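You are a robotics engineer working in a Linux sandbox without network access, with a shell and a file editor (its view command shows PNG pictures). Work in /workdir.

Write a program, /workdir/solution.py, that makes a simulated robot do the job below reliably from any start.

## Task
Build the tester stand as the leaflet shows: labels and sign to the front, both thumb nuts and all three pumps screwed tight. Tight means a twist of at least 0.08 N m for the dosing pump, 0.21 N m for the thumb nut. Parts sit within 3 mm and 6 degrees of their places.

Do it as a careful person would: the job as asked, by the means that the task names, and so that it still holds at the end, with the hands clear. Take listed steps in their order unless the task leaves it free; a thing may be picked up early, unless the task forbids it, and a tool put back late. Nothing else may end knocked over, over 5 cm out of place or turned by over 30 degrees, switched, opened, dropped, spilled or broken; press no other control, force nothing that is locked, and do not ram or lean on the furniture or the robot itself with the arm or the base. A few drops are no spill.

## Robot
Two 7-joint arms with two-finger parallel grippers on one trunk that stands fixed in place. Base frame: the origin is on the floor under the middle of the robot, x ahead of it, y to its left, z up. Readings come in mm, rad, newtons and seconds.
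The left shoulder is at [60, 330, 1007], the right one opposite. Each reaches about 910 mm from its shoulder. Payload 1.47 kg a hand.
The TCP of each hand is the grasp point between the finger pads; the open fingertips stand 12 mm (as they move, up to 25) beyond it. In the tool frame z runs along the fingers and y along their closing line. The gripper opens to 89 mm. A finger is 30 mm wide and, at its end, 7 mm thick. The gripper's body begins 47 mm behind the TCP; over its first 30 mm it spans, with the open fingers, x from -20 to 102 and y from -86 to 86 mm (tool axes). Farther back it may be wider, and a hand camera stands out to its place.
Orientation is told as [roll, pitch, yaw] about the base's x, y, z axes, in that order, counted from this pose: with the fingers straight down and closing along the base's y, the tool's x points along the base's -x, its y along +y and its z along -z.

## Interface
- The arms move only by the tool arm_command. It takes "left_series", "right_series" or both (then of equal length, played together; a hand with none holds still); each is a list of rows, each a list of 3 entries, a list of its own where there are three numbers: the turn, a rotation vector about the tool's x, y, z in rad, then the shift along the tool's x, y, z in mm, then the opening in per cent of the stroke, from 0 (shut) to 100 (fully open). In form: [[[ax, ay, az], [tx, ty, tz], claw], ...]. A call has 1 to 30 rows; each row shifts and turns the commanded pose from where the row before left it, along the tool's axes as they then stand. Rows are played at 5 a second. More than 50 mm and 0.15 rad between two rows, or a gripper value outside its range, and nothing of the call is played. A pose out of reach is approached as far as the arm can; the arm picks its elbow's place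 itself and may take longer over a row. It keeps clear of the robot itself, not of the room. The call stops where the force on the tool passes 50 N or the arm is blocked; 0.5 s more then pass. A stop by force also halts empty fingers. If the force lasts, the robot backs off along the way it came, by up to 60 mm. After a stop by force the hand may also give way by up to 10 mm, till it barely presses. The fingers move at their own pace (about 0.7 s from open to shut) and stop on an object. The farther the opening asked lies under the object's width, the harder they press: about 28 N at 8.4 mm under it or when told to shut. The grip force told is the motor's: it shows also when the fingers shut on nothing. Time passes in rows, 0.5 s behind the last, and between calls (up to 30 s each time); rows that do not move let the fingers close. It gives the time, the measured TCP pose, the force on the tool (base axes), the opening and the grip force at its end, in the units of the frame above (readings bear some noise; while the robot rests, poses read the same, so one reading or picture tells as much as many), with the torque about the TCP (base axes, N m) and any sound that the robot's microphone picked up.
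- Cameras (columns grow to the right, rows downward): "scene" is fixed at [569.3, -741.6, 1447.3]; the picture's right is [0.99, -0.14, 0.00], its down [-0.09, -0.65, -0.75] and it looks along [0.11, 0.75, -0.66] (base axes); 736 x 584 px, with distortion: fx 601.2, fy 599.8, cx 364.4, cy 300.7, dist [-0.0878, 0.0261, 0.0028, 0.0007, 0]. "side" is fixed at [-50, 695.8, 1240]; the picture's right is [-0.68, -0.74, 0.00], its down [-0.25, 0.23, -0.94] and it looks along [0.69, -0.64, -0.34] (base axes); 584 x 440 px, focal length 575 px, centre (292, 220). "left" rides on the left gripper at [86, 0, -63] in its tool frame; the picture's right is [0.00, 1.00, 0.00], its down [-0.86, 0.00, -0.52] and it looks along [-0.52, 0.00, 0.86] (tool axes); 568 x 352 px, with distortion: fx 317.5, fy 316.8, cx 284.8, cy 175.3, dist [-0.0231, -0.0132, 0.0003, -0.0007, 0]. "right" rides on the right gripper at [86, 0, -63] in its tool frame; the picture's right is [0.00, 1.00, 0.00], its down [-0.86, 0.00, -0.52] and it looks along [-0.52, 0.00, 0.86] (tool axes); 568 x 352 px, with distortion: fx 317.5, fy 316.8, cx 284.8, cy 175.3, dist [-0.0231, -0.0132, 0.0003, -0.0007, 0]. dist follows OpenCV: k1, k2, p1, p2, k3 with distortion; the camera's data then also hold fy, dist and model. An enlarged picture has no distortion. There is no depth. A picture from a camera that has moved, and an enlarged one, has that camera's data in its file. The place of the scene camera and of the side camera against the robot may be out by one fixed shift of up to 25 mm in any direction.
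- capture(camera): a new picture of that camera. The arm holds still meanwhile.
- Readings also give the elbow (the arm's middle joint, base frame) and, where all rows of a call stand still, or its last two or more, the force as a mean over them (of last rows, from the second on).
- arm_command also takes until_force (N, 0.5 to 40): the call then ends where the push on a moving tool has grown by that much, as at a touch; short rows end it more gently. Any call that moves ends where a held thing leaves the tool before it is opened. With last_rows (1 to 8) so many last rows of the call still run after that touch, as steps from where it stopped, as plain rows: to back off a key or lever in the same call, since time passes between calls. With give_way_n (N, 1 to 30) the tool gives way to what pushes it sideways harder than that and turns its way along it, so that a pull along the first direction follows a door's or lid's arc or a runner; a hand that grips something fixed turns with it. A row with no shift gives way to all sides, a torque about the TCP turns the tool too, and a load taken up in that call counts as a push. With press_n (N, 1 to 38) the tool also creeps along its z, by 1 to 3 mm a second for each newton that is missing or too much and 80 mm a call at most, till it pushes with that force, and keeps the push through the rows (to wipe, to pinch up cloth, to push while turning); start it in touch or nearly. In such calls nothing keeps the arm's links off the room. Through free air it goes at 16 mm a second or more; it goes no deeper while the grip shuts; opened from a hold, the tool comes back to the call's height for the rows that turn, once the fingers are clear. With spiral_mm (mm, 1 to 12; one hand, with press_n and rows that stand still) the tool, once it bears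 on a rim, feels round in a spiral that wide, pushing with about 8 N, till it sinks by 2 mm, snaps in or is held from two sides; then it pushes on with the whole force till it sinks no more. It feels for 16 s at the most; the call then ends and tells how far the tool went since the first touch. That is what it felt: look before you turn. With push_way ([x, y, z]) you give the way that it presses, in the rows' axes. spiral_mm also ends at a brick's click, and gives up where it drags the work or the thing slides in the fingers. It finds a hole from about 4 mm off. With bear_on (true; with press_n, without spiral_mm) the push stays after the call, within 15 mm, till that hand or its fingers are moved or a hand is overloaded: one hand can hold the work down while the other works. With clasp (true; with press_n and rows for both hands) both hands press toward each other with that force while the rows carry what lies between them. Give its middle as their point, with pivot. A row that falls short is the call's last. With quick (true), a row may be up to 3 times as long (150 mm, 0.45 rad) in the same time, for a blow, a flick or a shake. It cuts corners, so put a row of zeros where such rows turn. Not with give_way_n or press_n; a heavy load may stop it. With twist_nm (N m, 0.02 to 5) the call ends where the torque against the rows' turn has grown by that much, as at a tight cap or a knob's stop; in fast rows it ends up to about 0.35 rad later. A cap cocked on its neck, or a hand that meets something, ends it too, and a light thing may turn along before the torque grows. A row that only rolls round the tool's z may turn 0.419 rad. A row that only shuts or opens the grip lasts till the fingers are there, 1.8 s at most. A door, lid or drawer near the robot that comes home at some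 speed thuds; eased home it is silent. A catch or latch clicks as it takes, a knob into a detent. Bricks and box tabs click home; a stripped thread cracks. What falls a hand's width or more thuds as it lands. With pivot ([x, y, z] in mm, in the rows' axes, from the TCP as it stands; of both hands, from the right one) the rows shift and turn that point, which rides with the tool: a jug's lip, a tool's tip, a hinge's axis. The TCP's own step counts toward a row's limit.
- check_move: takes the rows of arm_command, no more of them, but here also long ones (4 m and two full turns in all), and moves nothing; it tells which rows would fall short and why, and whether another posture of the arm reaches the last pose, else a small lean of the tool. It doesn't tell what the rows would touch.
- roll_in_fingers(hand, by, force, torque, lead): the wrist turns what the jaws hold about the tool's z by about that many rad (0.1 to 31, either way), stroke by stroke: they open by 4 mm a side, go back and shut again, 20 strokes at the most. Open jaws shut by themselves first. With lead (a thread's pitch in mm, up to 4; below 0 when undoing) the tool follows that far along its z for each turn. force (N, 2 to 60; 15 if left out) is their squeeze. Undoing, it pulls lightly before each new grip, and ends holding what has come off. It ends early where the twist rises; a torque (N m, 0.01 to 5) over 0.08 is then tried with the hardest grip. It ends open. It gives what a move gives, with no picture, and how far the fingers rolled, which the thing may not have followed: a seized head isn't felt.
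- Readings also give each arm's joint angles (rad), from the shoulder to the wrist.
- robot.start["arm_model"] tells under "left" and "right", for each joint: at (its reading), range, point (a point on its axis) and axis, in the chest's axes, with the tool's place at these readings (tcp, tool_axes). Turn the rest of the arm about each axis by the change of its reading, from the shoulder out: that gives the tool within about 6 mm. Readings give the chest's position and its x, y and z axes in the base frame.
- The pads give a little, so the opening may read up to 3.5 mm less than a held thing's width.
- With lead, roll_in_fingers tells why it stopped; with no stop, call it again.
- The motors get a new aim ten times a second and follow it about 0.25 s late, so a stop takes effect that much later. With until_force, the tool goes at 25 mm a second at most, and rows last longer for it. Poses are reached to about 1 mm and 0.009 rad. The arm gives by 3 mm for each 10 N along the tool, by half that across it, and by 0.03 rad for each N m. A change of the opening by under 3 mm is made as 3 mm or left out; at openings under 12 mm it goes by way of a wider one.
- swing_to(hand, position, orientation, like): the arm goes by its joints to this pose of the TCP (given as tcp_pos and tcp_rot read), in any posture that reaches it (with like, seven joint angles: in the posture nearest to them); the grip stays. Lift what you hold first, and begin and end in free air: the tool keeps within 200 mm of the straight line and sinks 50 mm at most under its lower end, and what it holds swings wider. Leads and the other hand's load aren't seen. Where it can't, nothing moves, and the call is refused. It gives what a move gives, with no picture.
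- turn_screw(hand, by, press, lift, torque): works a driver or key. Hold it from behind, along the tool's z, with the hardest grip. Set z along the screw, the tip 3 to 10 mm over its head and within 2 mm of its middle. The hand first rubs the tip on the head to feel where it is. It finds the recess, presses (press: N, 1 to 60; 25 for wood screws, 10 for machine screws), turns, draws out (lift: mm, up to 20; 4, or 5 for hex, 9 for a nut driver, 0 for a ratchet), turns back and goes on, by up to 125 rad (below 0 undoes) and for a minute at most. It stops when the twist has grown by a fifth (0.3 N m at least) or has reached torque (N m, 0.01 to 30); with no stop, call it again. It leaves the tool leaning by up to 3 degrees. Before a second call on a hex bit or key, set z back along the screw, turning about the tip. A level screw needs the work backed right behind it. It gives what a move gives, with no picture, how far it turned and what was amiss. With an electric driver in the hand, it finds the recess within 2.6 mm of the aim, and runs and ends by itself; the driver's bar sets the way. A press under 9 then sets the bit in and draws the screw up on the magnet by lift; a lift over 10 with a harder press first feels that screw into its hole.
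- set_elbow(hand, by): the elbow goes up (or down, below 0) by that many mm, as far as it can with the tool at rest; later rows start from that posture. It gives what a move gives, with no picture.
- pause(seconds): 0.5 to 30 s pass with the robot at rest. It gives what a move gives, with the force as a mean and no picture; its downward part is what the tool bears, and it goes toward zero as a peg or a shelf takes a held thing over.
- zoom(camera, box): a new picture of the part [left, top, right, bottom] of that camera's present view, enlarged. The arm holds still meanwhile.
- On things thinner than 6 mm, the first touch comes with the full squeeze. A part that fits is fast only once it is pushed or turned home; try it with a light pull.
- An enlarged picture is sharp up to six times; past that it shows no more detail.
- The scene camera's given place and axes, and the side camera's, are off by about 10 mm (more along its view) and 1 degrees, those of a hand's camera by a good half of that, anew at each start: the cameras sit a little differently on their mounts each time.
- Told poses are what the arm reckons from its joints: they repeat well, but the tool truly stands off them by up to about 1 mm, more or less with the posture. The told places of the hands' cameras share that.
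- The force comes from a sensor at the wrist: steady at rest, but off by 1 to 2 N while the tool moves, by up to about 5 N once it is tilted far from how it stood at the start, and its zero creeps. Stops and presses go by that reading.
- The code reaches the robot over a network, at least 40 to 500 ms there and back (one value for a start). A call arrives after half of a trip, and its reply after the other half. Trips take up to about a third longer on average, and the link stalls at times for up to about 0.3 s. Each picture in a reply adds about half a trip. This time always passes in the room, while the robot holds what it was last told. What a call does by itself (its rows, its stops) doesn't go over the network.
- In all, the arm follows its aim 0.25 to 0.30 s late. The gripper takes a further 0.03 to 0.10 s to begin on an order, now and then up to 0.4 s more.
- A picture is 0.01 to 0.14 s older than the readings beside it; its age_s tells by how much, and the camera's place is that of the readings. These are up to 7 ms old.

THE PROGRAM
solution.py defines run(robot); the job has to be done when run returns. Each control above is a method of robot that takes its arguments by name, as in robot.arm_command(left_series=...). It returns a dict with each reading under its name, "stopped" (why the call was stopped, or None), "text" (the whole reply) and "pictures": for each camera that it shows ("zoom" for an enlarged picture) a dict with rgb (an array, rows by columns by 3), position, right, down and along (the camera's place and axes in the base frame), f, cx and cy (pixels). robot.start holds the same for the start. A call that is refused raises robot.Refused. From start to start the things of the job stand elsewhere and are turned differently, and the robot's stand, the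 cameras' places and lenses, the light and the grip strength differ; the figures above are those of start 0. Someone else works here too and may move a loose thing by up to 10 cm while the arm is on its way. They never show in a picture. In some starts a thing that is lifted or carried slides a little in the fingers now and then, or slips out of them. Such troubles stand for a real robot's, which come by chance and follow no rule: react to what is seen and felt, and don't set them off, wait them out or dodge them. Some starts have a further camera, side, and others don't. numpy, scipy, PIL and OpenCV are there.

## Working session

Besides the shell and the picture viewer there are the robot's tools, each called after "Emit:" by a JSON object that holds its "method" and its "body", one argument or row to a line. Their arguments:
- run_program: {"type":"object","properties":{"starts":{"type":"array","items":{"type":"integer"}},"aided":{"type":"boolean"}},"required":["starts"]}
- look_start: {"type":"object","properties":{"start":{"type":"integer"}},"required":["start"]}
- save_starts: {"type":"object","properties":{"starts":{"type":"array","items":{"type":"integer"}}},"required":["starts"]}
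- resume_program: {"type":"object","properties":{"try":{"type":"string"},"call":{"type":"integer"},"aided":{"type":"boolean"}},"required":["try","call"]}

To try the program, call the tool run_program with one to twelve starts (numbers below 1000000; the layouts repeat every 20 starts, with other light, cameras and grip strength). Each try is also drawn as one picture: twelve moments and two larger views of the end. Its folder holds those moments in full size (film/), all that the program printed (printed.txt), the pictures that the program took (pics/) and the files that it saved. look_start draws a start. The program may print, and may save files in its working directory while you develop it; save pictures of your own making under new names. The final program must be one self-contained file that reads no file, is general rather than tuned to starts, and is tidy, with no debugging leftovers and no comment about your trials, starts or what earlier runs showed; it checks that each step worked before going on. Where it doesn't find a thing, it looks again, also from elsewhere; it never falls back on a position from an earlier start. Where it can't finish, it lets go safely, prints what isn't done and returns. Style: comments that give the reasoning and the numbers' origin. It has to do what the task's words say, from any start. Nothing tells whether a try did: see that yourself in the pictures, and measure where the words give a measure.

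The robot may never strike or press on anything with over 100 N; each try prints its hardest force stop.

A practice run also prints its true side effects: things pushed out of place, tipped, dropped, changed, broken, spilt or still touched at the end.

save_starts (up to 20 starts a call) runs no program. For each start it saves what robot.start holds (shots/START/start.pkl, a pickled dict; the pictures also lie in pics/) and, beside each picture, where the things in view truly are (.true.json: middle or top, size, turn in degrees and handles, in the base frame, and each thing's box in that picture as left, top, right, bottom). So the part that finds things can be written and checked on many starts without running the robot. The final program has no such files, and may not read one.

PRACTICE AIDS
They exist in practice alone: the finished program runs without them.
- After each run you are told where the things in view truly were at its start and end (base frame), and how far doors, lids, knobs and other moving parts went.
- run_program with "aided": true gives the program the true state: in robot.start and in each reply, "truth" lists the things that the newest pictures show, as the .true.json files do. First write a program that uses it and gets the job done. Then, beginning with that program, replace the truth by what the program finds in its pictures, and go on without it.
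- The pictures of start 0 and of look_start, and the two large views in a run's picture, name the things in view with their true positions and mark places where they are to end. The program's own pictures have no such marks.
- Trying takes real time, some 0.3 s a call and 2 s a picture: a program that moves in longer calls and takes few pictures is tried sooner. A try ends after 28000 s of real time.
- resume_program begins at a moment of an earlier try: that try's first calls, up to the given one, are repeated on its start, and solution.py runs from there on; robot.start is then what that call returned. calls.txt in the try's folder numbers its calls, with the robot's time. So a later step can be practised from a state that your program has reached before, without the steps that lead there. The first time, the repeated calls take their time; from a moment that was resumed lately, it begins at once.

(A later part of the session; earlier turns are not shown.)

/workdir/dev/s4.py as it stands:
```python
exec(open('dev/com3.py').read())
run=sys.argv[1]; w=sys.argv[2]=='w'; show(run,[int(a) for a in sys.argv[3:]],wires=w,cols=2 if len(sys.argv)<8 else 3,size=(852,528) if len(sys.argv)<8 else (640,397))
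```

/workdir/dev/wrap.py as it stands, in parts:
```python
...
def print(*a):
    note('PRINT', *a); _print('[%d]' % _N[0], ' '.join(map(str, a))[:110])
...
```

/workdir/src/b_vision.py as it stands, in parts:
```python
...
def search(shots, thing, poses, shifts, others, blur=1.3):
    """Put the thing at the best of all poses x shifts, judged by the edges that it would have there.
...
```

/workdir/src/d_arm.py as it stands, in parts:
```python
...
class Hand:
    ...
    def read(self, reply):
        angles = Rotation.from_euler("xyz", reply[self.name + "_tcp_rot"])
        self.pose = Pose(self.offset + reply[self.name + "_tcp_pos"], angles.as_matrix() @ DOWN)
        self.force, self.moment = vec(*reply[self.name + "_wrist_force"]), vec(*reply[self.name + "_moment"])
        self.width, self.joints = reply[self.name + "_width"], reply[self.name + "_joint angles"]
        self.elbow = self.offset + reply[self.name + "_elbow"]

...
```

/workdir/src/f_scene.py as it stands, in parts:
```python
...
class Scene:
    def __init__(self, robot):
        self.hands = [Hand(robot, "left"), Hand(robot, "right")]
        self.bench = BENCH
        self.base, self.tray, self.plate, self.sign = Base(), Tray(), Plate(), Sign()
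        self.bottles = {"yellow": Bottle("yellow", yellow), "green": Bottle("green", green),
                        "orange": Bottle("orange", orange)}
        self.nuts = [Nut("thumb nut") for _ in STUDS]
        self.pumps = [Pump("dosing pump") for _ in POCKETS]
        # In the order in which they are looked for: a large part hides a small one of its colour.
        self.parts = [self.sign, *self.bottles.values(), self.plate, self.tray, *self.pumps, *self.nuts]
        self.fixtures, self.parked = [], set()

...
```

```bash
cd /workdir && dev/T 043_start67 27 40 | cut -c1-170; echo; dev/T 043_start67 98 122 | cut -c1-170; echo; dev/T 043_start68 212 232 | cut -c1-170; for r in runs/043_*; do echo $r $(grep -h "# lean\|spiral\|TIGHT dos" $r/trace.txt | grep "#" | sed 's/ *# //; s/dosing pump//; s/thumb //' | tr '\n' ';'); done
```

```text
27 r n=1  (657.9, -362.5, 841.0; yaw 86.5, tilt 0.4) F[ 0.1  0.3 -0.4] w=14.8
28 r n=2  (657.8, -362.1, 826.6; yaw 86.0, tilt 0.3) F[ 0.   0.4 -0.2] w=14.8
29 r n=15 {'until_force': 4.0} (657.5, -361.7, 771.8; yaw 86.0, tilt 0.3) F[0.1 0.5 0. ] w=14.8
30 r n=1  (657.5, -361.7, 771.9; yaw 86.0, tilt 0.3) F[0.1 0.4 0. ] w=2.9
31 r n=5 {'until_force': 12.0} (658.1, -362.6, 785.4; yaw 86.0, tilt 0.3) F[ 0.1  0.5 -0.8] w=2.9
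32 r n=22  (573.8, -30.7, 811.2; yaw 90.0, tilt 0.1) F[-0.1  0.3  0.1] w=0.0 STOP row 19 (right hand): the held thing left the tool; the commanded pose is now the measure
   # PRINT trouble: the right hand stopped: row 19 (right hand): the held thing left the tool; the commanded pose is now the measured one
33 r n=1  (573.8, -30.5, 810.8; yaw 90.1, tilt 0.0) F[0.  0.3 0.1] w=14.8
34 r n=6  (573.3, -30.9, 881.7; yaw 90.1, tilt 0.1) F[0.1 0.4 0.1] w=14.8
35 r n=30  (476.0, -7.0, 978.9; yaw -44.9, tilt 3.6) F[-0.1  0.4 -0.2] w=88.7
36 r n=7  (456.3, -2.6, 998.3; yaw -0.2, tilt 3.9) F[0.1 0.5 0. ] w=88.7
37 capt r shot 11
38 r n=15  (600.0, 76.7, 990.9; yaw -99.9, tilt 6.1) F[0.  0.4 0.2] w=88.7
39 capt r shot 12
   # refine ('drip tray', (588.2, -36.0, 739.7; yaw 0.8, tilt 0.0)) 0.97 
   # refine ('drip tray', (784.3, -434.1, 739.7; yaw 36.1, tilt 0.0)) 0.4 
   # find ('drip tray', (588.2, -36.0, 739.7; yaw 0.8, tilt 0.0)) True 
40 r n=5  (568.7, -3.0, 841.1; yaw -89.1, tilt 0.2) F[0.2 0.5 0.3] w=88.7

98 l n=2  (591.1, 300.5, 875.1; yaw 119.6, tilt 15.9) F[ 0.1 -0.1 -0.2] w=54.8
99 l n=15 {'until_force': 4.0} (590.3, 300.4, 819.7; yaw 119.1, tilt 16.1) F[-0.3  0.  -0.3] w=54.8
100 l n=1  (590.5, 300.4, 820.0; yaw 119.1, tilt 16.1) F[0.  0.1 0.4] w=42.9
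101 l n=9 {'until_force': 12.0} (591.1, 300.9, 850.6; yaw 119.1, tilt 15.9) F[-0.1  0.1 -1.9] w=42.9
102 l n=14  (609.6, 230.7, 876.8; yaw 110.2, tilt 15.9) F[ 0.2  0.4 -0.5] w=29.9 STOP row 5 (left hand): the held thing left the tool; the commanded pose is now the measu
   # PRINT trouble: the left hand stopped: row 5 (left hand): the held thing left the tool; the commanded pose is now the measured one
103 l n=1  (609.6, 230.2, 877.1; yaw 110.2, tilt 16.1) F[ 0.1 -0.2 -0.6] w=54.8
104 l n=6  (609.6, 230.7, 947.5; yaw 110.2, tilt 16.1) F[ 0.1  0.  -0.6] w=54.8
105 l n=16  (481.0, 222.3, 990.4; yaw -0.1, tilt 3.9) F[-0.1  0.1 -0.2] w=88.7
106 capt l shot 23
107 l n=15  (625.9, 153.2, 982.5; yaw 100.0, tilt 5.9) F[ 0.1 -0.1 -0.4] w=88.7
108 capt l shot 24
   # refine ('yellow bottle', (594.3, 296.5, 739.7; yaw 28.5, tilt 0.0)) 0.92 
   # find ('yellow bottle', (594.3, 296.5, 739.7; yaw 28.5, tilt 0.0)) True 
   # face_label ('yellow bottle', (594.3, 296.5, 739.7; yaw 28.5, tilt 0.0)) True 
109 l n=5  (591.5, 302.5, 889.9; yaw 118.6, tilt 16.2) F[ 0.  -0.3 -0.6] w=88.7
110 capt l shot 25
   # refine ('yellow bottle', (594.0, 296.8, 739.7; yaw 29.4, tilt 0.0)) 0.9 
111 l n=1  (591.5, 302.7, 890.0; yaw 118.5, tilt 16.3) F[-0.2  0.1 -0.5] w=54.8
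112 l n=2  (590.6, 301.4, 875.1; yaw 119.3, tilt 15.8) F[ 0.2 -0.2 -0.5] w=54.8
113 l n=15 {'until_force': 4.0} (590.5, 302.6, 821.1; yaw 119.8, tilt 16.0) F[ 0.3 -0.1 -0.2] w=54.8
114 l n=1  (590.7, 302.6, 821.4; yaw 119.8, tilt 16.0) F[0.7 0.  0.1] w=42.9
115 l n=9 {'until_force': 12.0} (590.4, 302.5, 849.7; yaw 119.3, tilt 16.2) F[-0.3 -0.2 -2.2] w=42.9
116 l n=14  (658.6, 77.6, 877.9; yaw 90.0, tilt 15.9) F[ 0.1  0.1 -0.3] w=29.9 STOP row 12 (left hand): the held thing left the tool; the commanded pose is now the measur
   # PRINT trouble: the left hand stopped: row 12 (left hand): the held thing left the tool; the commanded pose is now the measured one
117 l n=1  (658.7, 77.5, 877.8; yaw 90.0, tilt 15.9) F[-0.2  0.  -0.3] w=54.8
118 l n=6  (658.6, 78.2, 947.5; yaw 90.0, tilt 15.9) F[-0.6  0.1 -0.6] w=54.8
119 l n=14  (527.6, 69.5, 990.3; yaw -0.1, tilt 4.2) F[ 0.2 -0.1 -0.4] w=88.7
120 capt l shot 26
121 l n=15  (672.3, -0.3, 981.9; yaw 100.0, tilt 6.0) F[ 0.1 -0.1  0.4] w=88.7
122 capt l shot 27
   # refine ('yellow bottle', (636.9, 125.5, 739.7; yaw -0.8, tilt 0.0)) 0.74 
   # refine ('yellow bottle', (711.9, -60.5, 739.7; yaw 25.7, tilt 0.0)) 0.58 
   # refine ('yellow bottle', (630.4, 148.0, 739.7; yaw -23.9, tilt 0.0)) 0.51 
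   # refine ('yellow bottle', (644.7, 108.8, 739.7; yaw -38.9, tilt 0.0)) 0.48 
   # find ('yellow bottle', (636.9, 125.5, 739.7; yaw -0.8, tilt 0.0)) True 
   # face_label ('yellow bottle', (636.9, 125.5, 739.7; yaw -0.8, tilt 0.0)) True 

212 r n=2  (545.7, -1.4, 770.7; yaw 179.9, tilt 0.2) F[ 0.  -0.1 -0.7] w=25.9
213 r n=5 {'until_force': 4.0} (546.1, -1.0, 768.9; yaw 179.9, tilt 0.2) F[-0.2  0.   0.3] w=25.9 STOP row 4 (right hand): touch
214 r n=1  (546.1, -1.0, 768.9; yaw 179.9, tilt 0.2) F[0.  0.2 0. ] w=38.4
215 r n=5  (545.7, -1.6, 839.5; yaw 179.9, tilt 0.2) F[-0.1  0.1 -0.3] w=38.4
216 r n=11  (481.0, -400.0, 1020.4; yaw -180.0, tilt 0.2) F[0.2 0.2 0. ] w=38.4
217 l n=11  (543.9, -0.6, 838.3; yaw -180.0, tilt 0.0) F[-0.3 -0.3 -0.3] w=88.3
218 capt l shot 34
   # refine ('thumb nut', (546.2, -0.2, 739.7; yaw -0.0, tilt 0.0)) 0.97 
219 l n=1  (543.9, -0.6, 838.4; yaw -180.0, tilt 0.0) F[-0.3 -0.3 -0.1] w=38.4
220 l n=2  (547.0, 0.1, 824.1; yaw -180.0, tilt 0.0) F[ 0.   0.  -0.2] w=38.4
221 l n=15 {'until_force': 4.0} (545.3, 0.6, 769.8; yaw 180.0, tilt 0.1) F[-0.2 -0.2 -0.1] w=38.4
222 l n=1  (545.3, 0.6, 769.7; yaw -180.0, tilt 0.0) F[-0.2 -0.1  0.1] w=25.6
223 l n=9 {'until_force': 12.0} (545.8, -0.7, 799.3; yaw -180.0, tilt 0.0) F[-0.3  0.2 -0.9] w=25.6
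224 l n=9  (643.7, 74.6, 871.8; yaw -180.0, tilt 0.2) F[-0.3  0.  -0.3] w=14.4 STOP row 5 (left hand): the held thing left the tool; the commanded pose is now the measure
   # PRINT trouble: the left hand stopped: row 5 (left hand): the held thing left the tool; the commanded pose is now the measured one
225 l n=1  (643.9, 74.8, 872.0; yaw -180.0, tilt 0.2) F[-0.2  0.1 -0.3] w=38.4
226 l n=6  (643.9, 74.5, 942.1; yaw -180.0, tilt 0.2) F[-0.2 -0.2 -0.5] w=38.4
227 l n=26  (513.8, 75.9, 981.5; yaw -0.1, tilt 3.9) F[-0.1 -0.2  0. ] w=88.8
228 capt l shot 35
229 l n=15  (654.7, 2.6, 974.0; yaw 100.2, tilt 6.1) F[-0.1 -0.1  0.2] w=88.8
230 capt l shot 36
   # refine ('thumb nut', (601.9, 39.5, 739.7; yaw 0.0, tilt 0.0)) 0.68 
   # find ('thumb nut', (601.9, 39.5, 739.7; yaw 0.0, tilt 0.0)) True 
   # PRINT trouble: no hand can take the thumb nut where it is
231 l n=15  (472.5, 42.6, 982.9; yaw -0.3, tilt 4.2) F[ 0.1 -0.3 -0.1] w=88.8
232 capt l shot 37
runs/043_start60 TIGHT turned 721 yaw -1;TIGHT turned 708 yaw 12;TIGHT turned 719 yaw 0;lean -5.0 0.51;lean 5.0 0.8;lean -5.8 0.61;lean 5.0 0.79;lean 0.0 0.8;
runs/043_start61 TIGHT turned 718 yaw 2;TIGHT turned 709 yaw 11;TIGHT turned 725 yaw -5;lean -5.8 0.66;lean 0.0 0.78;
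runs/043_start62 TIGHT turned 726 yaw -6;TIGHT turned 718 yaw 2;spiral 4.5;TIGHT turned 727 yaw -7;lean -1.7 0.79;
runs/043_start63 TIGHT turned 724 yaw -4;spiral 3.7;TIGHT turned 715 yaw 5;TIGHT turned 723 yaw -3;lean -5.8 0.6;lean 5.0 0.66;lean 4.1 0.76;lean 5.0 0.72;lean -0.8 0.75;
runs/043_start64
runs/043_start65 TIGHT turned 723 yaw -2;spiral 4.4;TIGHT turned 712 yaw 8;TIGHT turned 724 yaw -3;lean -5.0 0.73;lean 5.0 0.79;lean 0.0 0.81;
runs/043_start66 spiral orange bottle 4.9;TIGHT turned 720 yaw -1;TIGHT turned 712 yaw 8;TIGHT turned 744 yaw -24;lean -5.0 0.62;lean 5.0 0.75;lean -5.0 0.54;lean 5.0 0.74;lean -5.0 0.61;lean 0.0 0.8;
runs/043_start67 TIGHT turned 726 yaw -7;TIGHT turned 717 yaw 2;spiral 3.6;TIGHT turned 721 yaw -1;lean -5.0 0.61;lean 5.0 0.75;lean -5.0 0.7;lean 0.0 0.81;
runs/043_start68
runs/043_start69 TIGHT turned 722 yaw -2;TIGHT turned 714 yaw 6;TIGHT turned 723 yaw -3;lean -1.7 0.79;
runs/043_start70 spiral nut 12.6;spiral 3.3;TIGHT turned 725 yaw -5;TIGHT turned 714 yaw 6;spiral 4.3;TIGHT turned 724 yaw -4;lean -5.0 0.62;lean 0.0 0.84;
runs/043_start71 TIGHT turned 718 yaw 2;TIGHT turned 709 yaw 11;TIGHT turned 725 yaw -5;lean -5.8 0.53;lean 5.0 0.59;lean -5.8 0.57;lean 1.7 0.6;
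```

```bash
cd /workdir && grep -n "STEP dosing" runs/043_start61/trace.txt runs/043_start67/trace.txt runs/043_start66/trace.txt | cut -c1-100; a=$(grep -m1 "STEP dosing" runs/043_start61/trace.txt | awk '{print $NF}'); dev/T 043_start61 $a $((a+58)) m | cut -c1-175
```

```text
runs/043_start61/trace.txt:409:   # ==== STEP dosing pump call 266
runs/043_start61/trace.txt:492:   # ==== STEP dosing pump call 327
runs/043_start61/trace.txt:565:   # ==== STEP dosing pump call 381
runs/043_start67/trace.txt:463:   # ==== STEP dosing pump call 307
runs/043_start67/trace.txt:542:   # ==== STEP dosing pump call 367
runs/043_start67/trace.txt:617:   # ==== STEP dosing pump call 423
runs/043_start66/trace.txt:403:   # ==== STEP dosing pump call 262
runs/043_start66/trace.txt:480:   # ==== STEP dosing pump call 320
runs/043_start66/trace.txt:554:   # ==== STEP dosing pump call 375
266 capt l shot 35
   # refine ('thumb nut', (10.5, 125.9, 101.6; yaw -24.8, tilt 0.5)) 0.92 
   # check thumb nut False 0.5 0.7 (0.5, 0.1, 0.6; yaw -0.0, tilt 0.5)
   # ==== STEP dosing pump call 266
267 l n=26  (479.1, 399.5, 1022.8; yaw -179.8, tilt 0.2) F[ 0.6 -0.3  0.4] M[ 0.03  0.09 -0.01] w=88.8
268 r n=8  (750.9, -367.7, 930.8; yaw 162.2, tilt 5.9) F[-0.1  0.7  1.3] M[-0.11  0.    0.02] w=88.8
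269 capt r shot 36
   # refine ('dosing pump', (754.4, -369.6, 832.0; yaw -15.9, tilt 0.0)) 0.74 
270 r n=1  (750.9, -367.4, 930.0; yaw 162.2, tilt 5.9) F[0.  0.6 1.4] M[-0.09  0.03  0.01] w=43.2
271 r n=2  (751.1, -368.8, 913.3; yaw 164.0, tilt 5.9) F[0.2 0.5 0.8] M[-0.06  0.02  0.03] w=43.2
272 r n=15 {'until_force': 4.0} (751.7, -368.6, 860.7; yaw 164.4, tilt 6.1) F[0.1 0.1 1.2] M[-0.02  0.03  0.04] w=43.2
273 r n=1  (751.7, -368.5, 860.9; yaw 164.4, tilt 6.1) F[0.2 0.2 1.4] M[-0.02  0.03  0.03] w=30.8
274 r n=24 {'until_force': 12.0} (750.8, -368.9, 950.9; yaw 164.0, tilt 6.0) F[0.3 0.1 1.1] M[-0.01  0.06  0.02] w=30.8
275 r n=17  (706.2, -71.5, 982.7; yaw -179.9, tilt 6.3) F[0.5 0.3 0.6] M[-0.04  0.09  0.02] w=30.8
276 capt r shot 37
   # refine ('dosing pump', (-0.6, -0.1, 29.2; yaw 180.0, tilt 6.0)) 0.6 
277 l n=19  (613.5, 37.0, 1019.9; yaw -50.2, tilt 28.9) F[ 0.5 -0.5  0.5] M[ 0.08  0.11 -0.03] w=88.8
278 capt l shot 38
279 l n=19  (478.8, 400.3, 1020.5; yaw -179.9, tilt 0.4) F[ 0.7 -0.2  0. ] M[0.02 0.1  0.  ] w=88.8
   # refine ('dosing pump', (-1.1, -0.1, 30.1; yaw -180.0, tilt 5.4)) 0.59 
   # refine ('dosing pump', (-1.4, -0.0, 30.2; yaw -180.0, tilt 6.8)) 0.53 
   # sight ('dosing pump', (-1.1, -0.1, 30.1; yaw -180.0, tilt 5.4)) None 
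280 r n=2  (707.6, -71.8, 969.4; yaw -179.9, tilt 5.2) F[0.3 0.2 1.2] M[-0.03  0.05  0.03] w=30.8
281 r n=2  (707.5, -72.1, 968.3; yaw -179.9, tilt 5.3) F[0.4 0.3 1. ] M[-0.05  0.06  0.02] w=30.8
282 r n=24 {'until_force': 4.0} (706.7, -72.4, 887.0; yaw 179.6, tilt 5.3) F[0.6 0.4 1.2] M[-0.05  0.04  0.02] w=30.8 STOP row 24 (right hand): touch
283 r n=2  (706.5, -72.0, 888.9; yaw 179.6, tilt 5.3) F[-0.1  0.4  0.9] M[-0.07 -0.01  0.03] w=30.8
284 r n=6 {'until_force': 4.0} (707.1, -72.2, 881.8; yaw 179.6, tilt 5.3) F[-0.1  0.4  1.6] M[-0.04 -0.03  0.02] w=30.8 STOP row 6 (right hand): touch
285 r n=2  (706.8, -72.3, 882.8; yaw 179.6, tilt 5.2) F[-0.4  0.6 -1.1] M[-0.05 -0.01  0.01] w=30.8
286 r n=3 {'until_force': 4.0} (707.4, -72.2, 881.9; yaw -180.0, tilt 5.3) F[-0.9 -0.4  3.3] M[-0.03  0.04  0.02] w=30.8
   # short dosing pump -0.7
287 r n=3 {'press_n': 4.0} (707.3, -72.2, 881.8; yaw 180.0, tilt 5.4) F[-0.7 -0.4  3.9] M[-0.01  0.04  0.01] w=30.8
288 r n=1  (707.3, -72.1, 879.6; yaw 180.0, tilt 5.4) F[-0.1  0.3  1.1] M[-0.05  0.    0.03] w=42.9
289 r n=5  (706.5, -71.1, 949.7; yaw 180.0, tilt 5.4) F[0.1 0.7 1. ] M[-0.11  0.01  0.02] w=42.4
290 r n=26  (603.5, -75.0, 947.7; yaw -0.1, tilt 23.9) F[0.3 0.6 1.1] M[-0.08  0.1   0.  ] w=88.8
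291 capt r shot 39
   # refine ('dosing pump', (10.4, -72.0, 112.5; yaw 0.0, tilt 0.1)) 0.96 
   # check dosing pump False 0.4 -0.5 (0.4, 0.0, -0.5; yaw 0.0, tilt 0.1)
292 r n=5  (708.1, -73.0, 946.1; yaw 0.2, tilt 1.0) F[0.  0.1 1.1] M[-0.02 -0.02  0.02] w=42.9
293 capt r shot 40
294 r n=2  (709.3, -72.2, 922.3; yaw -0.3, tilt 0.1) F[0.4 0.1 1.5] M[-0.02  0.04  0.02] w=42.9
295 r n=13 {'until_force': 4.0} (709.3, -71.9, 878.2; yaw 0.2, tilt 0.2) F[0.2 0.3 0.9] M[-0.05  0.03  0.03] w=42.9
296 r n=1  (709.3, -71.9, 878.3; yaw 0.2, tilt 0.3) F[0.  0.2 0.9] M[-0.05  0.01  0.04] w=30.8
297 r n=3 {'press_n': 4.0} (709.4, -72.0, 878.3; yaw 0.2, tilt 0.2) F[-0.9 -0.3  3.6] M[-0.04  0.05  0.03] w=30.8
298 r n=30 {'press_n': 3.5, 'twist_nm': 0.11} (708.4, -72.1, 875.5; yaw 36.4, tilt 0.2) F[1.1 0.  3.2] M[0.   0.05 0.04] w=30.8
299 r n=1 {'press_n': 3.5, 'twist_nm': 0.11} (708.5, -72.2, 875.5; yaw 36.5, tilt 0.2) F[ 0.7 -0.1  3.6] M[-0.02  0.07  0.03] w=30.8
   # stroke dosing pump (9.4, -72.4, 110.3; yaw 36.3, tilt 0.3) 324 False
300 r n=1  (708.6, -72.3, 874.4; yaw 36.5, tilt 0.2) F[-0.4  0.1  1.2] M[-0.03 -0.07  0.02] w=42.4
301 r n=4  (708.4, -72.1, 925.1; yaw 36.5, tilt 0.2) F[0.3 0.1 1.3] M[-0.03  0.04  0.03] w=42.4
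302 r n=9  (709.2, -72.1, 924.6; yaw -143.1, tilt 0.1) F[0.3 0.5 1.2] M[-0.1   0.02  0.03] w=42.4
303 r n=2  (708.9, -71.7, 923.0; yaw -143.6, tilt 0.0) F[0.  0.3 1.1] M[-0.07  0.    0.03] w=42.4
304 r n=13 {'until_force': 4.0} (708.2, -71.8, 877.3; yaw -143.6, tilt 0.1) F[0.  0.3 1.5] M[-0.07  0.    0.02] w=42.4
305 r n=1  (708.3, -71.8, 877.4; yaw -143.7, tilt 0.0) F[0.2 0.1 1.5] M[-0.04 -0.01  0.03] w=30.8
306 r n=18 {'press_n': 3.5, 'twist_nm': 0.11} (708.9, -72.0, 875.8; yaw 36.6, tilt 0.1) F[0.9 0.7 4. ] M[-0.06  0.06  0.03] w=30.8
   # stroke dosing pump (9.4, -71.9, 108.8; yaw -143.5, tilt 0.2) 503 False
307 r n=1  (709.0, -72.1, 874.8; yaw 36.6, tilt 0.1) F[-0.2  0.3  1.4] M[-0.08 -0.02  0.03] w=42.4
308 r n=4  (707.9, -71.9, 925.5; yaw 36.6, tilt 0.1) F[-0.1  0.8  0.8] M[-0.14 -0.03  0.03] w=42.4
309 r n=9  (708.5, -72.4, 924.8; yaw -143.2, tilt 0.1) F[0.2 0.3 0.1] M[-0.07  0.02  0.04] w=42.4
310 r n=2  (709.2, -71.3, 923.2; yaw -143.3, tilt 0.3) F[0.2 0.4 1.3] M[-0.08  0.03  0.02] w=42.4
311 r n=13 {'until_force': 4.0} (708.0, -72.1, 877.5; yaw -143.3, tilt 0.1) F[0.  0.  1.1] M[-0.01 -0.01  0.03] w=42.4
312 r n=1  (708.0, -72.1, 877.4; yaw -143.3, tilt 0.1) F[ 0.3 -0.1  0.7] M[-0.02  0.    0.02] w=30.8
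313 r n=18 {'press_n': 3.5, 'twist_nm': 0.11} (708.8, -72.5, 876.3; yaw 36.5, tilt 0.2) F[1.4 0.1 3.3] M[-0.14 -0.08  0.02] w=30.8
   # stroke dosing pump (9.1, -72.5, 107.6; yaw 36.3, tilt 0.3) 683 False
314 r n=1  (707.8, -72.2, 875.2; yaw 36.5, tilt 0.2) F[0.1 0.2 1.5] M[-0.06 -0.01  0.02] w=42.4
315 r n=4  (707.8, -72.5, 925.9; yaw 36.5, tilt 0.3) F[0.4 0.6 1.3] M[-0.11  0.05  0.03] w=42.4
316 r n=9  (708.0, -72.6, 926.1; yaw -143.2, tilt 0.2) F[0.5 0.9 1.2] M[-0.15  0.06  0.02] w=42.4
317 r n=2  (708.5, -71.9, 921.5; yaw -143.8, tilt 0.3) F[-0.1  0.5  1.3] M[-0.11 -0.03  0.03] w=42.4
318 r n=13 {'until_force': 4.0} (708.6, -71.7, 877.0; yaw -143.3, tilt 0.3) F[0.2 0.2 1.5] M[-0.06  0.02  0.02] w=42.4
319 r n=1  (708.7, -71.7, 877.5; yaw -143.3, tilt 0.2) F[0.2 0.1 1.4] M[-0.04  0.01  0.02] w=30.8
320 r n=18 {'press_n': 3.5, 'twist_nm': 0.11} (709.0, -71.8, 877.3; yaw -171.7, tilt 0.2) F[0.5 0.7 1.8] M[-0.06  0.01 -0.09] w=30.8 STOP row 4 (right hand): the torque grew b
321 r n=2  (709.0, -72.1, 877.3; yaw -173.7, tilt 0.1) F[ 0.6 -0.4  1.8] M[-0.08  0.07  0.03] w=30.8
322 r n=2  (709.0, -71.7, 877.3; yaw -175.7, tilt 0.1) F[0.5 0.2 1.5] M[-0.09  0.    0.17] w=30.8
323 r n=2  (709.1, -71.7, 877.3; yaw -177.9, tilt 0.1) F[0.7 0.2 1.6] M[-0.1   0.04  0.17] w=30.8
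   # stroke dosing pump (10.3, -72.2, 107.6; yaw 1.7, tilt 0.2) 718 True
324 r n=1  (709.0, -71.7, 877.2; yaw -178.4, tilt 0.1) F[0.  0.3 1.2] M[-0.07 -0.01  0.03] w=42.9
```

```bash
cd /workdir && python3 - <<'EOF'
import glob,re
for f in sorted(glob.glob('runs/043_*/trace.txt')):
    L=open(f).read().split('\n'); out=[]
    for i,l in enumerate(L):
        if '# stroke' in l and l.endswith('True'):
            j=i-1; seq=[]
            while 'press_n' not in L[j]: j-=1
            for k in range(j,i):
                m=re.search(r'M\[([^]]*)\] w=([\d.]+)',L[k]); seq.append('%d'%round(100*float(m.group(1).split()[2])))
            m=re.search(r'M\[([^]]*)\]',L[i+1]); out.append(('P ' if 'pump' in l else 'N ')+','.join(seq)+' z%d'%round(100*float(m.group(1).split()[2])))
    print(f[9:16],' | '.join(out))
EOF
dev/T 043_start66 375 410 m | cut -c1-165; python3 dev/s4.py 043_start61 n 36 39 40 37
```

```text
start60 N 16,29,23,26,21,14,18,14,8 z0 | N -9,24,30,35 z1 | P -11,3,15,15 z1 | P -6,3,17,16 z2 | P -13,2,16,15 z2
start61 N 0,32,32 z2 | N -10,20,43,38 z-1 | P -9,3,17,17 z3 | P -10,6,15,16 z2 | P -15,0,13,13,24,21 z-2
start62 N -15,-13,0,31,40 z0 | N 6,27,29,33,38 z-2 | P -12,-1,13,13,13,24,20 z-1 | P -13,-1,13,13,14,35,30 z-2 | P -14,0,12,11,12,22,15 z-1
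start63 N -11,33,39 z0 | N 15,33,48 z1 | P -10,2,12,14,13,19,29 z1 | P -10,3,14,7,14,16,40 z1 | P -14,3,14,28,26 z0
start64 
start65 N -9,2,27,38,44 z0 | N -37,30,41 z-1 | P -12,0,12,15,12,13,21 z-1 | P -9,2,12,13,15,15 z1 | P -15,0,12,15,12,28 z-1
start66 N -12,29,40,49 z1 | N -19,20,16,42,35 z-1 | P -11,3,13,15,16 z0 | P -6,3,13,13,16,16 z0 | P -10,0,13,13,23,35 z-1
start67 N -2,30,37 z-2 | N -29,13,34,41 z0 | P -13,-1,13,12,25,21 z-1 | P -12,0,12,12,11,12,31,36 z-2 | P -14,3,15,14,36 z1
start68 N -25,11,42,45 z0
start69 N -10,23,40,46 z1 | N -29,37,33 z0 | P -5,3,16,13,26 z1 | P -12,2,14,14,15,33 z0 | P -12,0,14,15,32 z1
start70 N 0,31,49 z0 | N 3,36,46 z3 | P -11,2,14,16,14,34 z1 | P -13,2,13,14,15,38 z0 | P -11,6,18,17 z4
start71 N 0,34,55 z2 | N 8,33,41 z-1 | P -13,2,15,15 z2 | P -12,3,17,15 z2 | P -10,1,15,14,27 z0
375 capt r shot 43
   # refine ('dosing pump', (10.3, -0.2, 106.2; yaw 8.0, tilt 0.1)) 0.81 
   # check dosing pump False 0.3 -0.7 (0.3, -0.2, -0.8; yaw 0.0, tilt 0.1)
   # ==== STEP dosing pump call 375
376 r n=26  (745.9, -231.1, 931.1; yaw -179.0, tilt 18.0) F[-0.6 -0.5 -0.4] M[ 0.11 -0.12  0.02] w=88.9
377 capt r shot 44
   # refine ('dosing pump', (753.7, -229.8, 831.7; yaw 0.1, tilt 0.0)) 0.8 
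378 r n=1  (745.8, -230.9, 931.2; yaw -178.9, tilt 18.0) F[-0.6 -0.2 -0.2] M[ 0.08 -0.11  0.  ] w=43.2
379 r n=2  (746.5, -230.1, 917.3; yaw -179.7, tilt 17.6) F[-0.6  0.  -0.4] M[ 0.05 -0.12  0.  ] w=43.2
380 r n=15 {'until_force': 4.0} (747.0, -230.7, 861.1; yaw -179.8, tilt 18.1) F[-0.3 -0.1 -0.1] M[ 0.07 -0.06  0.  ] w=43.2
381 r n=1  (747.1, -229.9, 861.6; yaw 179.9, tilt 18.2) F[-0.5 -0.3  0. ] M[ 0.1  -0.1   0.01] w=31.0
382 r n=24 {'until_force': 12.0} (746.6, -230.1, 953.0; yaw 179.9, tilt 18.2) F[-0.7 -0.3 -0.5] M[ 0.09 -0.12  0.  ] w=31.0
383 r n=17  (698.9, 71.1, 987.0; yaw -179.5, tilt 18.5) F[-0.5  0.2 -0.1] M[ 0.01 -0.09 -0.02] w=31.0
384 capt r shot 45
   # refine ('dosing pump', (-2.5, -0.0, 30.0; yaw 180.0, tilt 18.0)) 0.64 
385 l n=21  (573.1, 153.6, 1028.9; yaw -35.2, tilt 28.9) F[ 0.3 -0.2 -0.1] M[ 0.    0.04 -0.01] w=88.9
386 capt l shot 46
387 l n=21  (479.8, 399.8, 1021.3; yaw -179.9, tilt 0.4) F[0.2 0.1 0.2] M[-0.02  0.05 -0.01] w=88.9
   # refine ('dosing pump', (-2.8, -0.1, 30.6; yaw -180.0, tilt 17.3)) 0.54 
   # refine ('dosing pump', (-2.7, -0.1, 30.7; yaw -180.0, tilt 16.6)) 0.54 
   # sight ('dosing pump', (-2.8, -0.1, 30.6; yaw -180.0, tilt 17.3)) None 
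388 r n=3  (702.4, 71.1, 968.8; yaw -179.9, tilt 17.8) F[-0.7 -0.2 -0.5] M[ 0.07 -0.13  0.01] w=31.0
389 r n=2  (702.5, 71.0, 969.7; yaw -179.9, tilt 17.8) F[-0.6 -0.2 -0.4] M[ 0.08 -0.11  0.  ] w=31.0
390 r n=24 {'until_force': 4.0} (704.1, 71.8, 882.8; yaw 179.6, tilt 17.3) F[-0.4 -0.2  0.2] M[ 0.1  -0.12  0.01] w=30.2 STOP row 24 (right hand): touch
391 r n=2  (704.0, 71.7, 883.3; yaw 179.6, tilt 17.1) F[-0.8  0.  -2.8] M[ 0.06 -0.1  -0.01] w=30.2
392 r n=3 {'until_force': 4.0} (703.7, 72.0, 882.6; yaw -179.9, tilt 17.4) F[-0.6  0.  -0.3] M[ 0.07 -0.11  0.  ] w=30.2 STOP row 3 (right hand): touch
   # short dosing pump -1.0
393 r n=3 {'press_n': 4.0} (704.0, 72.3, 882.5; yaw -179.9, tilt 17.6) F[-2.7 -1.4  5.2] M[ 0.02 -0.05 -0.02] w=30.2
394 r n=1  (703.9, 72.2, 882.5; yaw -179.9, tilt 17.4) F[-0.4 -0.2 -0.4] M[ 0.08 -0.09  0.01] w=42.8
395 r n=5  (703.4, 72.1, 947.6; yaw -179.9, tilt 17.4) F[-0.6 -0.2 -0.2] M[ 0.08 -0.11  0.  ] w=42.8
396 r n=26  (601.6, 72.0, 950.1; yaw -0.0, tilt 24.1) F[-0.6 -0.1 -0.1] M[ 0.06 -0.11 -0.01] w=88.9
397 capt r shot 47
   # refine ('dosing pump', (10.9, 72.4, 112.3; yaw -0.0, tilt 0.1)) 0.94 
   # check dosing pump False 1.0 -0.6 (0.9, 0.4, -0.7; yaw -0.0, tilt 0.1)
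398 r n=26  (480.7, -399.5, 1022.2; yaw -180.0, tilt 0.2) F[ 0.1 -0.4 -0.8] M[0.09 0.01 0.  ] w=88.9
399 l n=11  (709.3, 73.0, 947.1; yaw -179.8, tilt 0.7) F[0.1 0.3 0. ] M[-0.06  0.05 -0.01] w=43.2
400 capt l shot 48
401 l n=2  (709.6, 72.3, 922.3; yaw -179.8, tilt 0.1) F[0.3 0.1 0.2] M[-0.03  0.06 -0.01] w=43.2
402 l n=13 {'until_force': 4.0} (709.5, 71.8, 878.2; yaw -179.8, tilt 0.1) F[0.5 0.1 0.3] M[-0.03  0.1  -0.01] w=43.2
403 l n=1  (709.5, 71.8, 878.4; yaw -179.8, tilt 0.1) F[0.5 0.1 0.4] M[-0.02  0.09 -0.01] w=31.0
404 l n=3 {'press_n': 4.0} (709.6, 71.8, 878.4; yaw -179.8, tilt 0.2) F[-0.8  0.6  4.4] M[ 0.01  0.13 -0.01] w=31.0
405 l n=18 {'press_n': 3.5, 'twist_nm': 0.11} (709.4, 72.0, 877.2; yaw -6.6, tilt 0.4) F[ 0.8 -0.2  3.7] M[ 0.01  0.12 -0.01] w=30.2
   # stroke dosing pump (10.3, 71.1, 112.0; yaw 173.2, tilt 0.5) 187 False
406 l n=1  (709.4, 72.3, 875.9; yaw -6.6, tilt 0.4) F[0.2 0.1 0.7] M[-0.02  0.06 -0.02] w=42.8
407 l n=4  (709.0, 72.3, 925.6; yaw -6.6, tilt 0.5) F[0.1 0.  0.1] M[-0.02  0.03 -0.01] w=42.8
408 l n=9  (709.4, 72.2, 925.4; yaw 173.1, tilt 0.5) F[0.3 0.1 0.5] M[-0.02  0.08 -0.01] w=42.8
409 l n=2  (709.2, 72.5, 923.5; yaw 173.0, tilt 0.3) F[ 0.3 -0.1  0.3] M[ 0.    0.06 -0.01] w=42.8
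410 l n=13 {'until_force': 4.0} (709.5, 72.5, 877.7; yaw 173.4, tilt 0.3) F[0.3 0.  0. ] M[-0.01  0.06 -0.01] w=42.8
```

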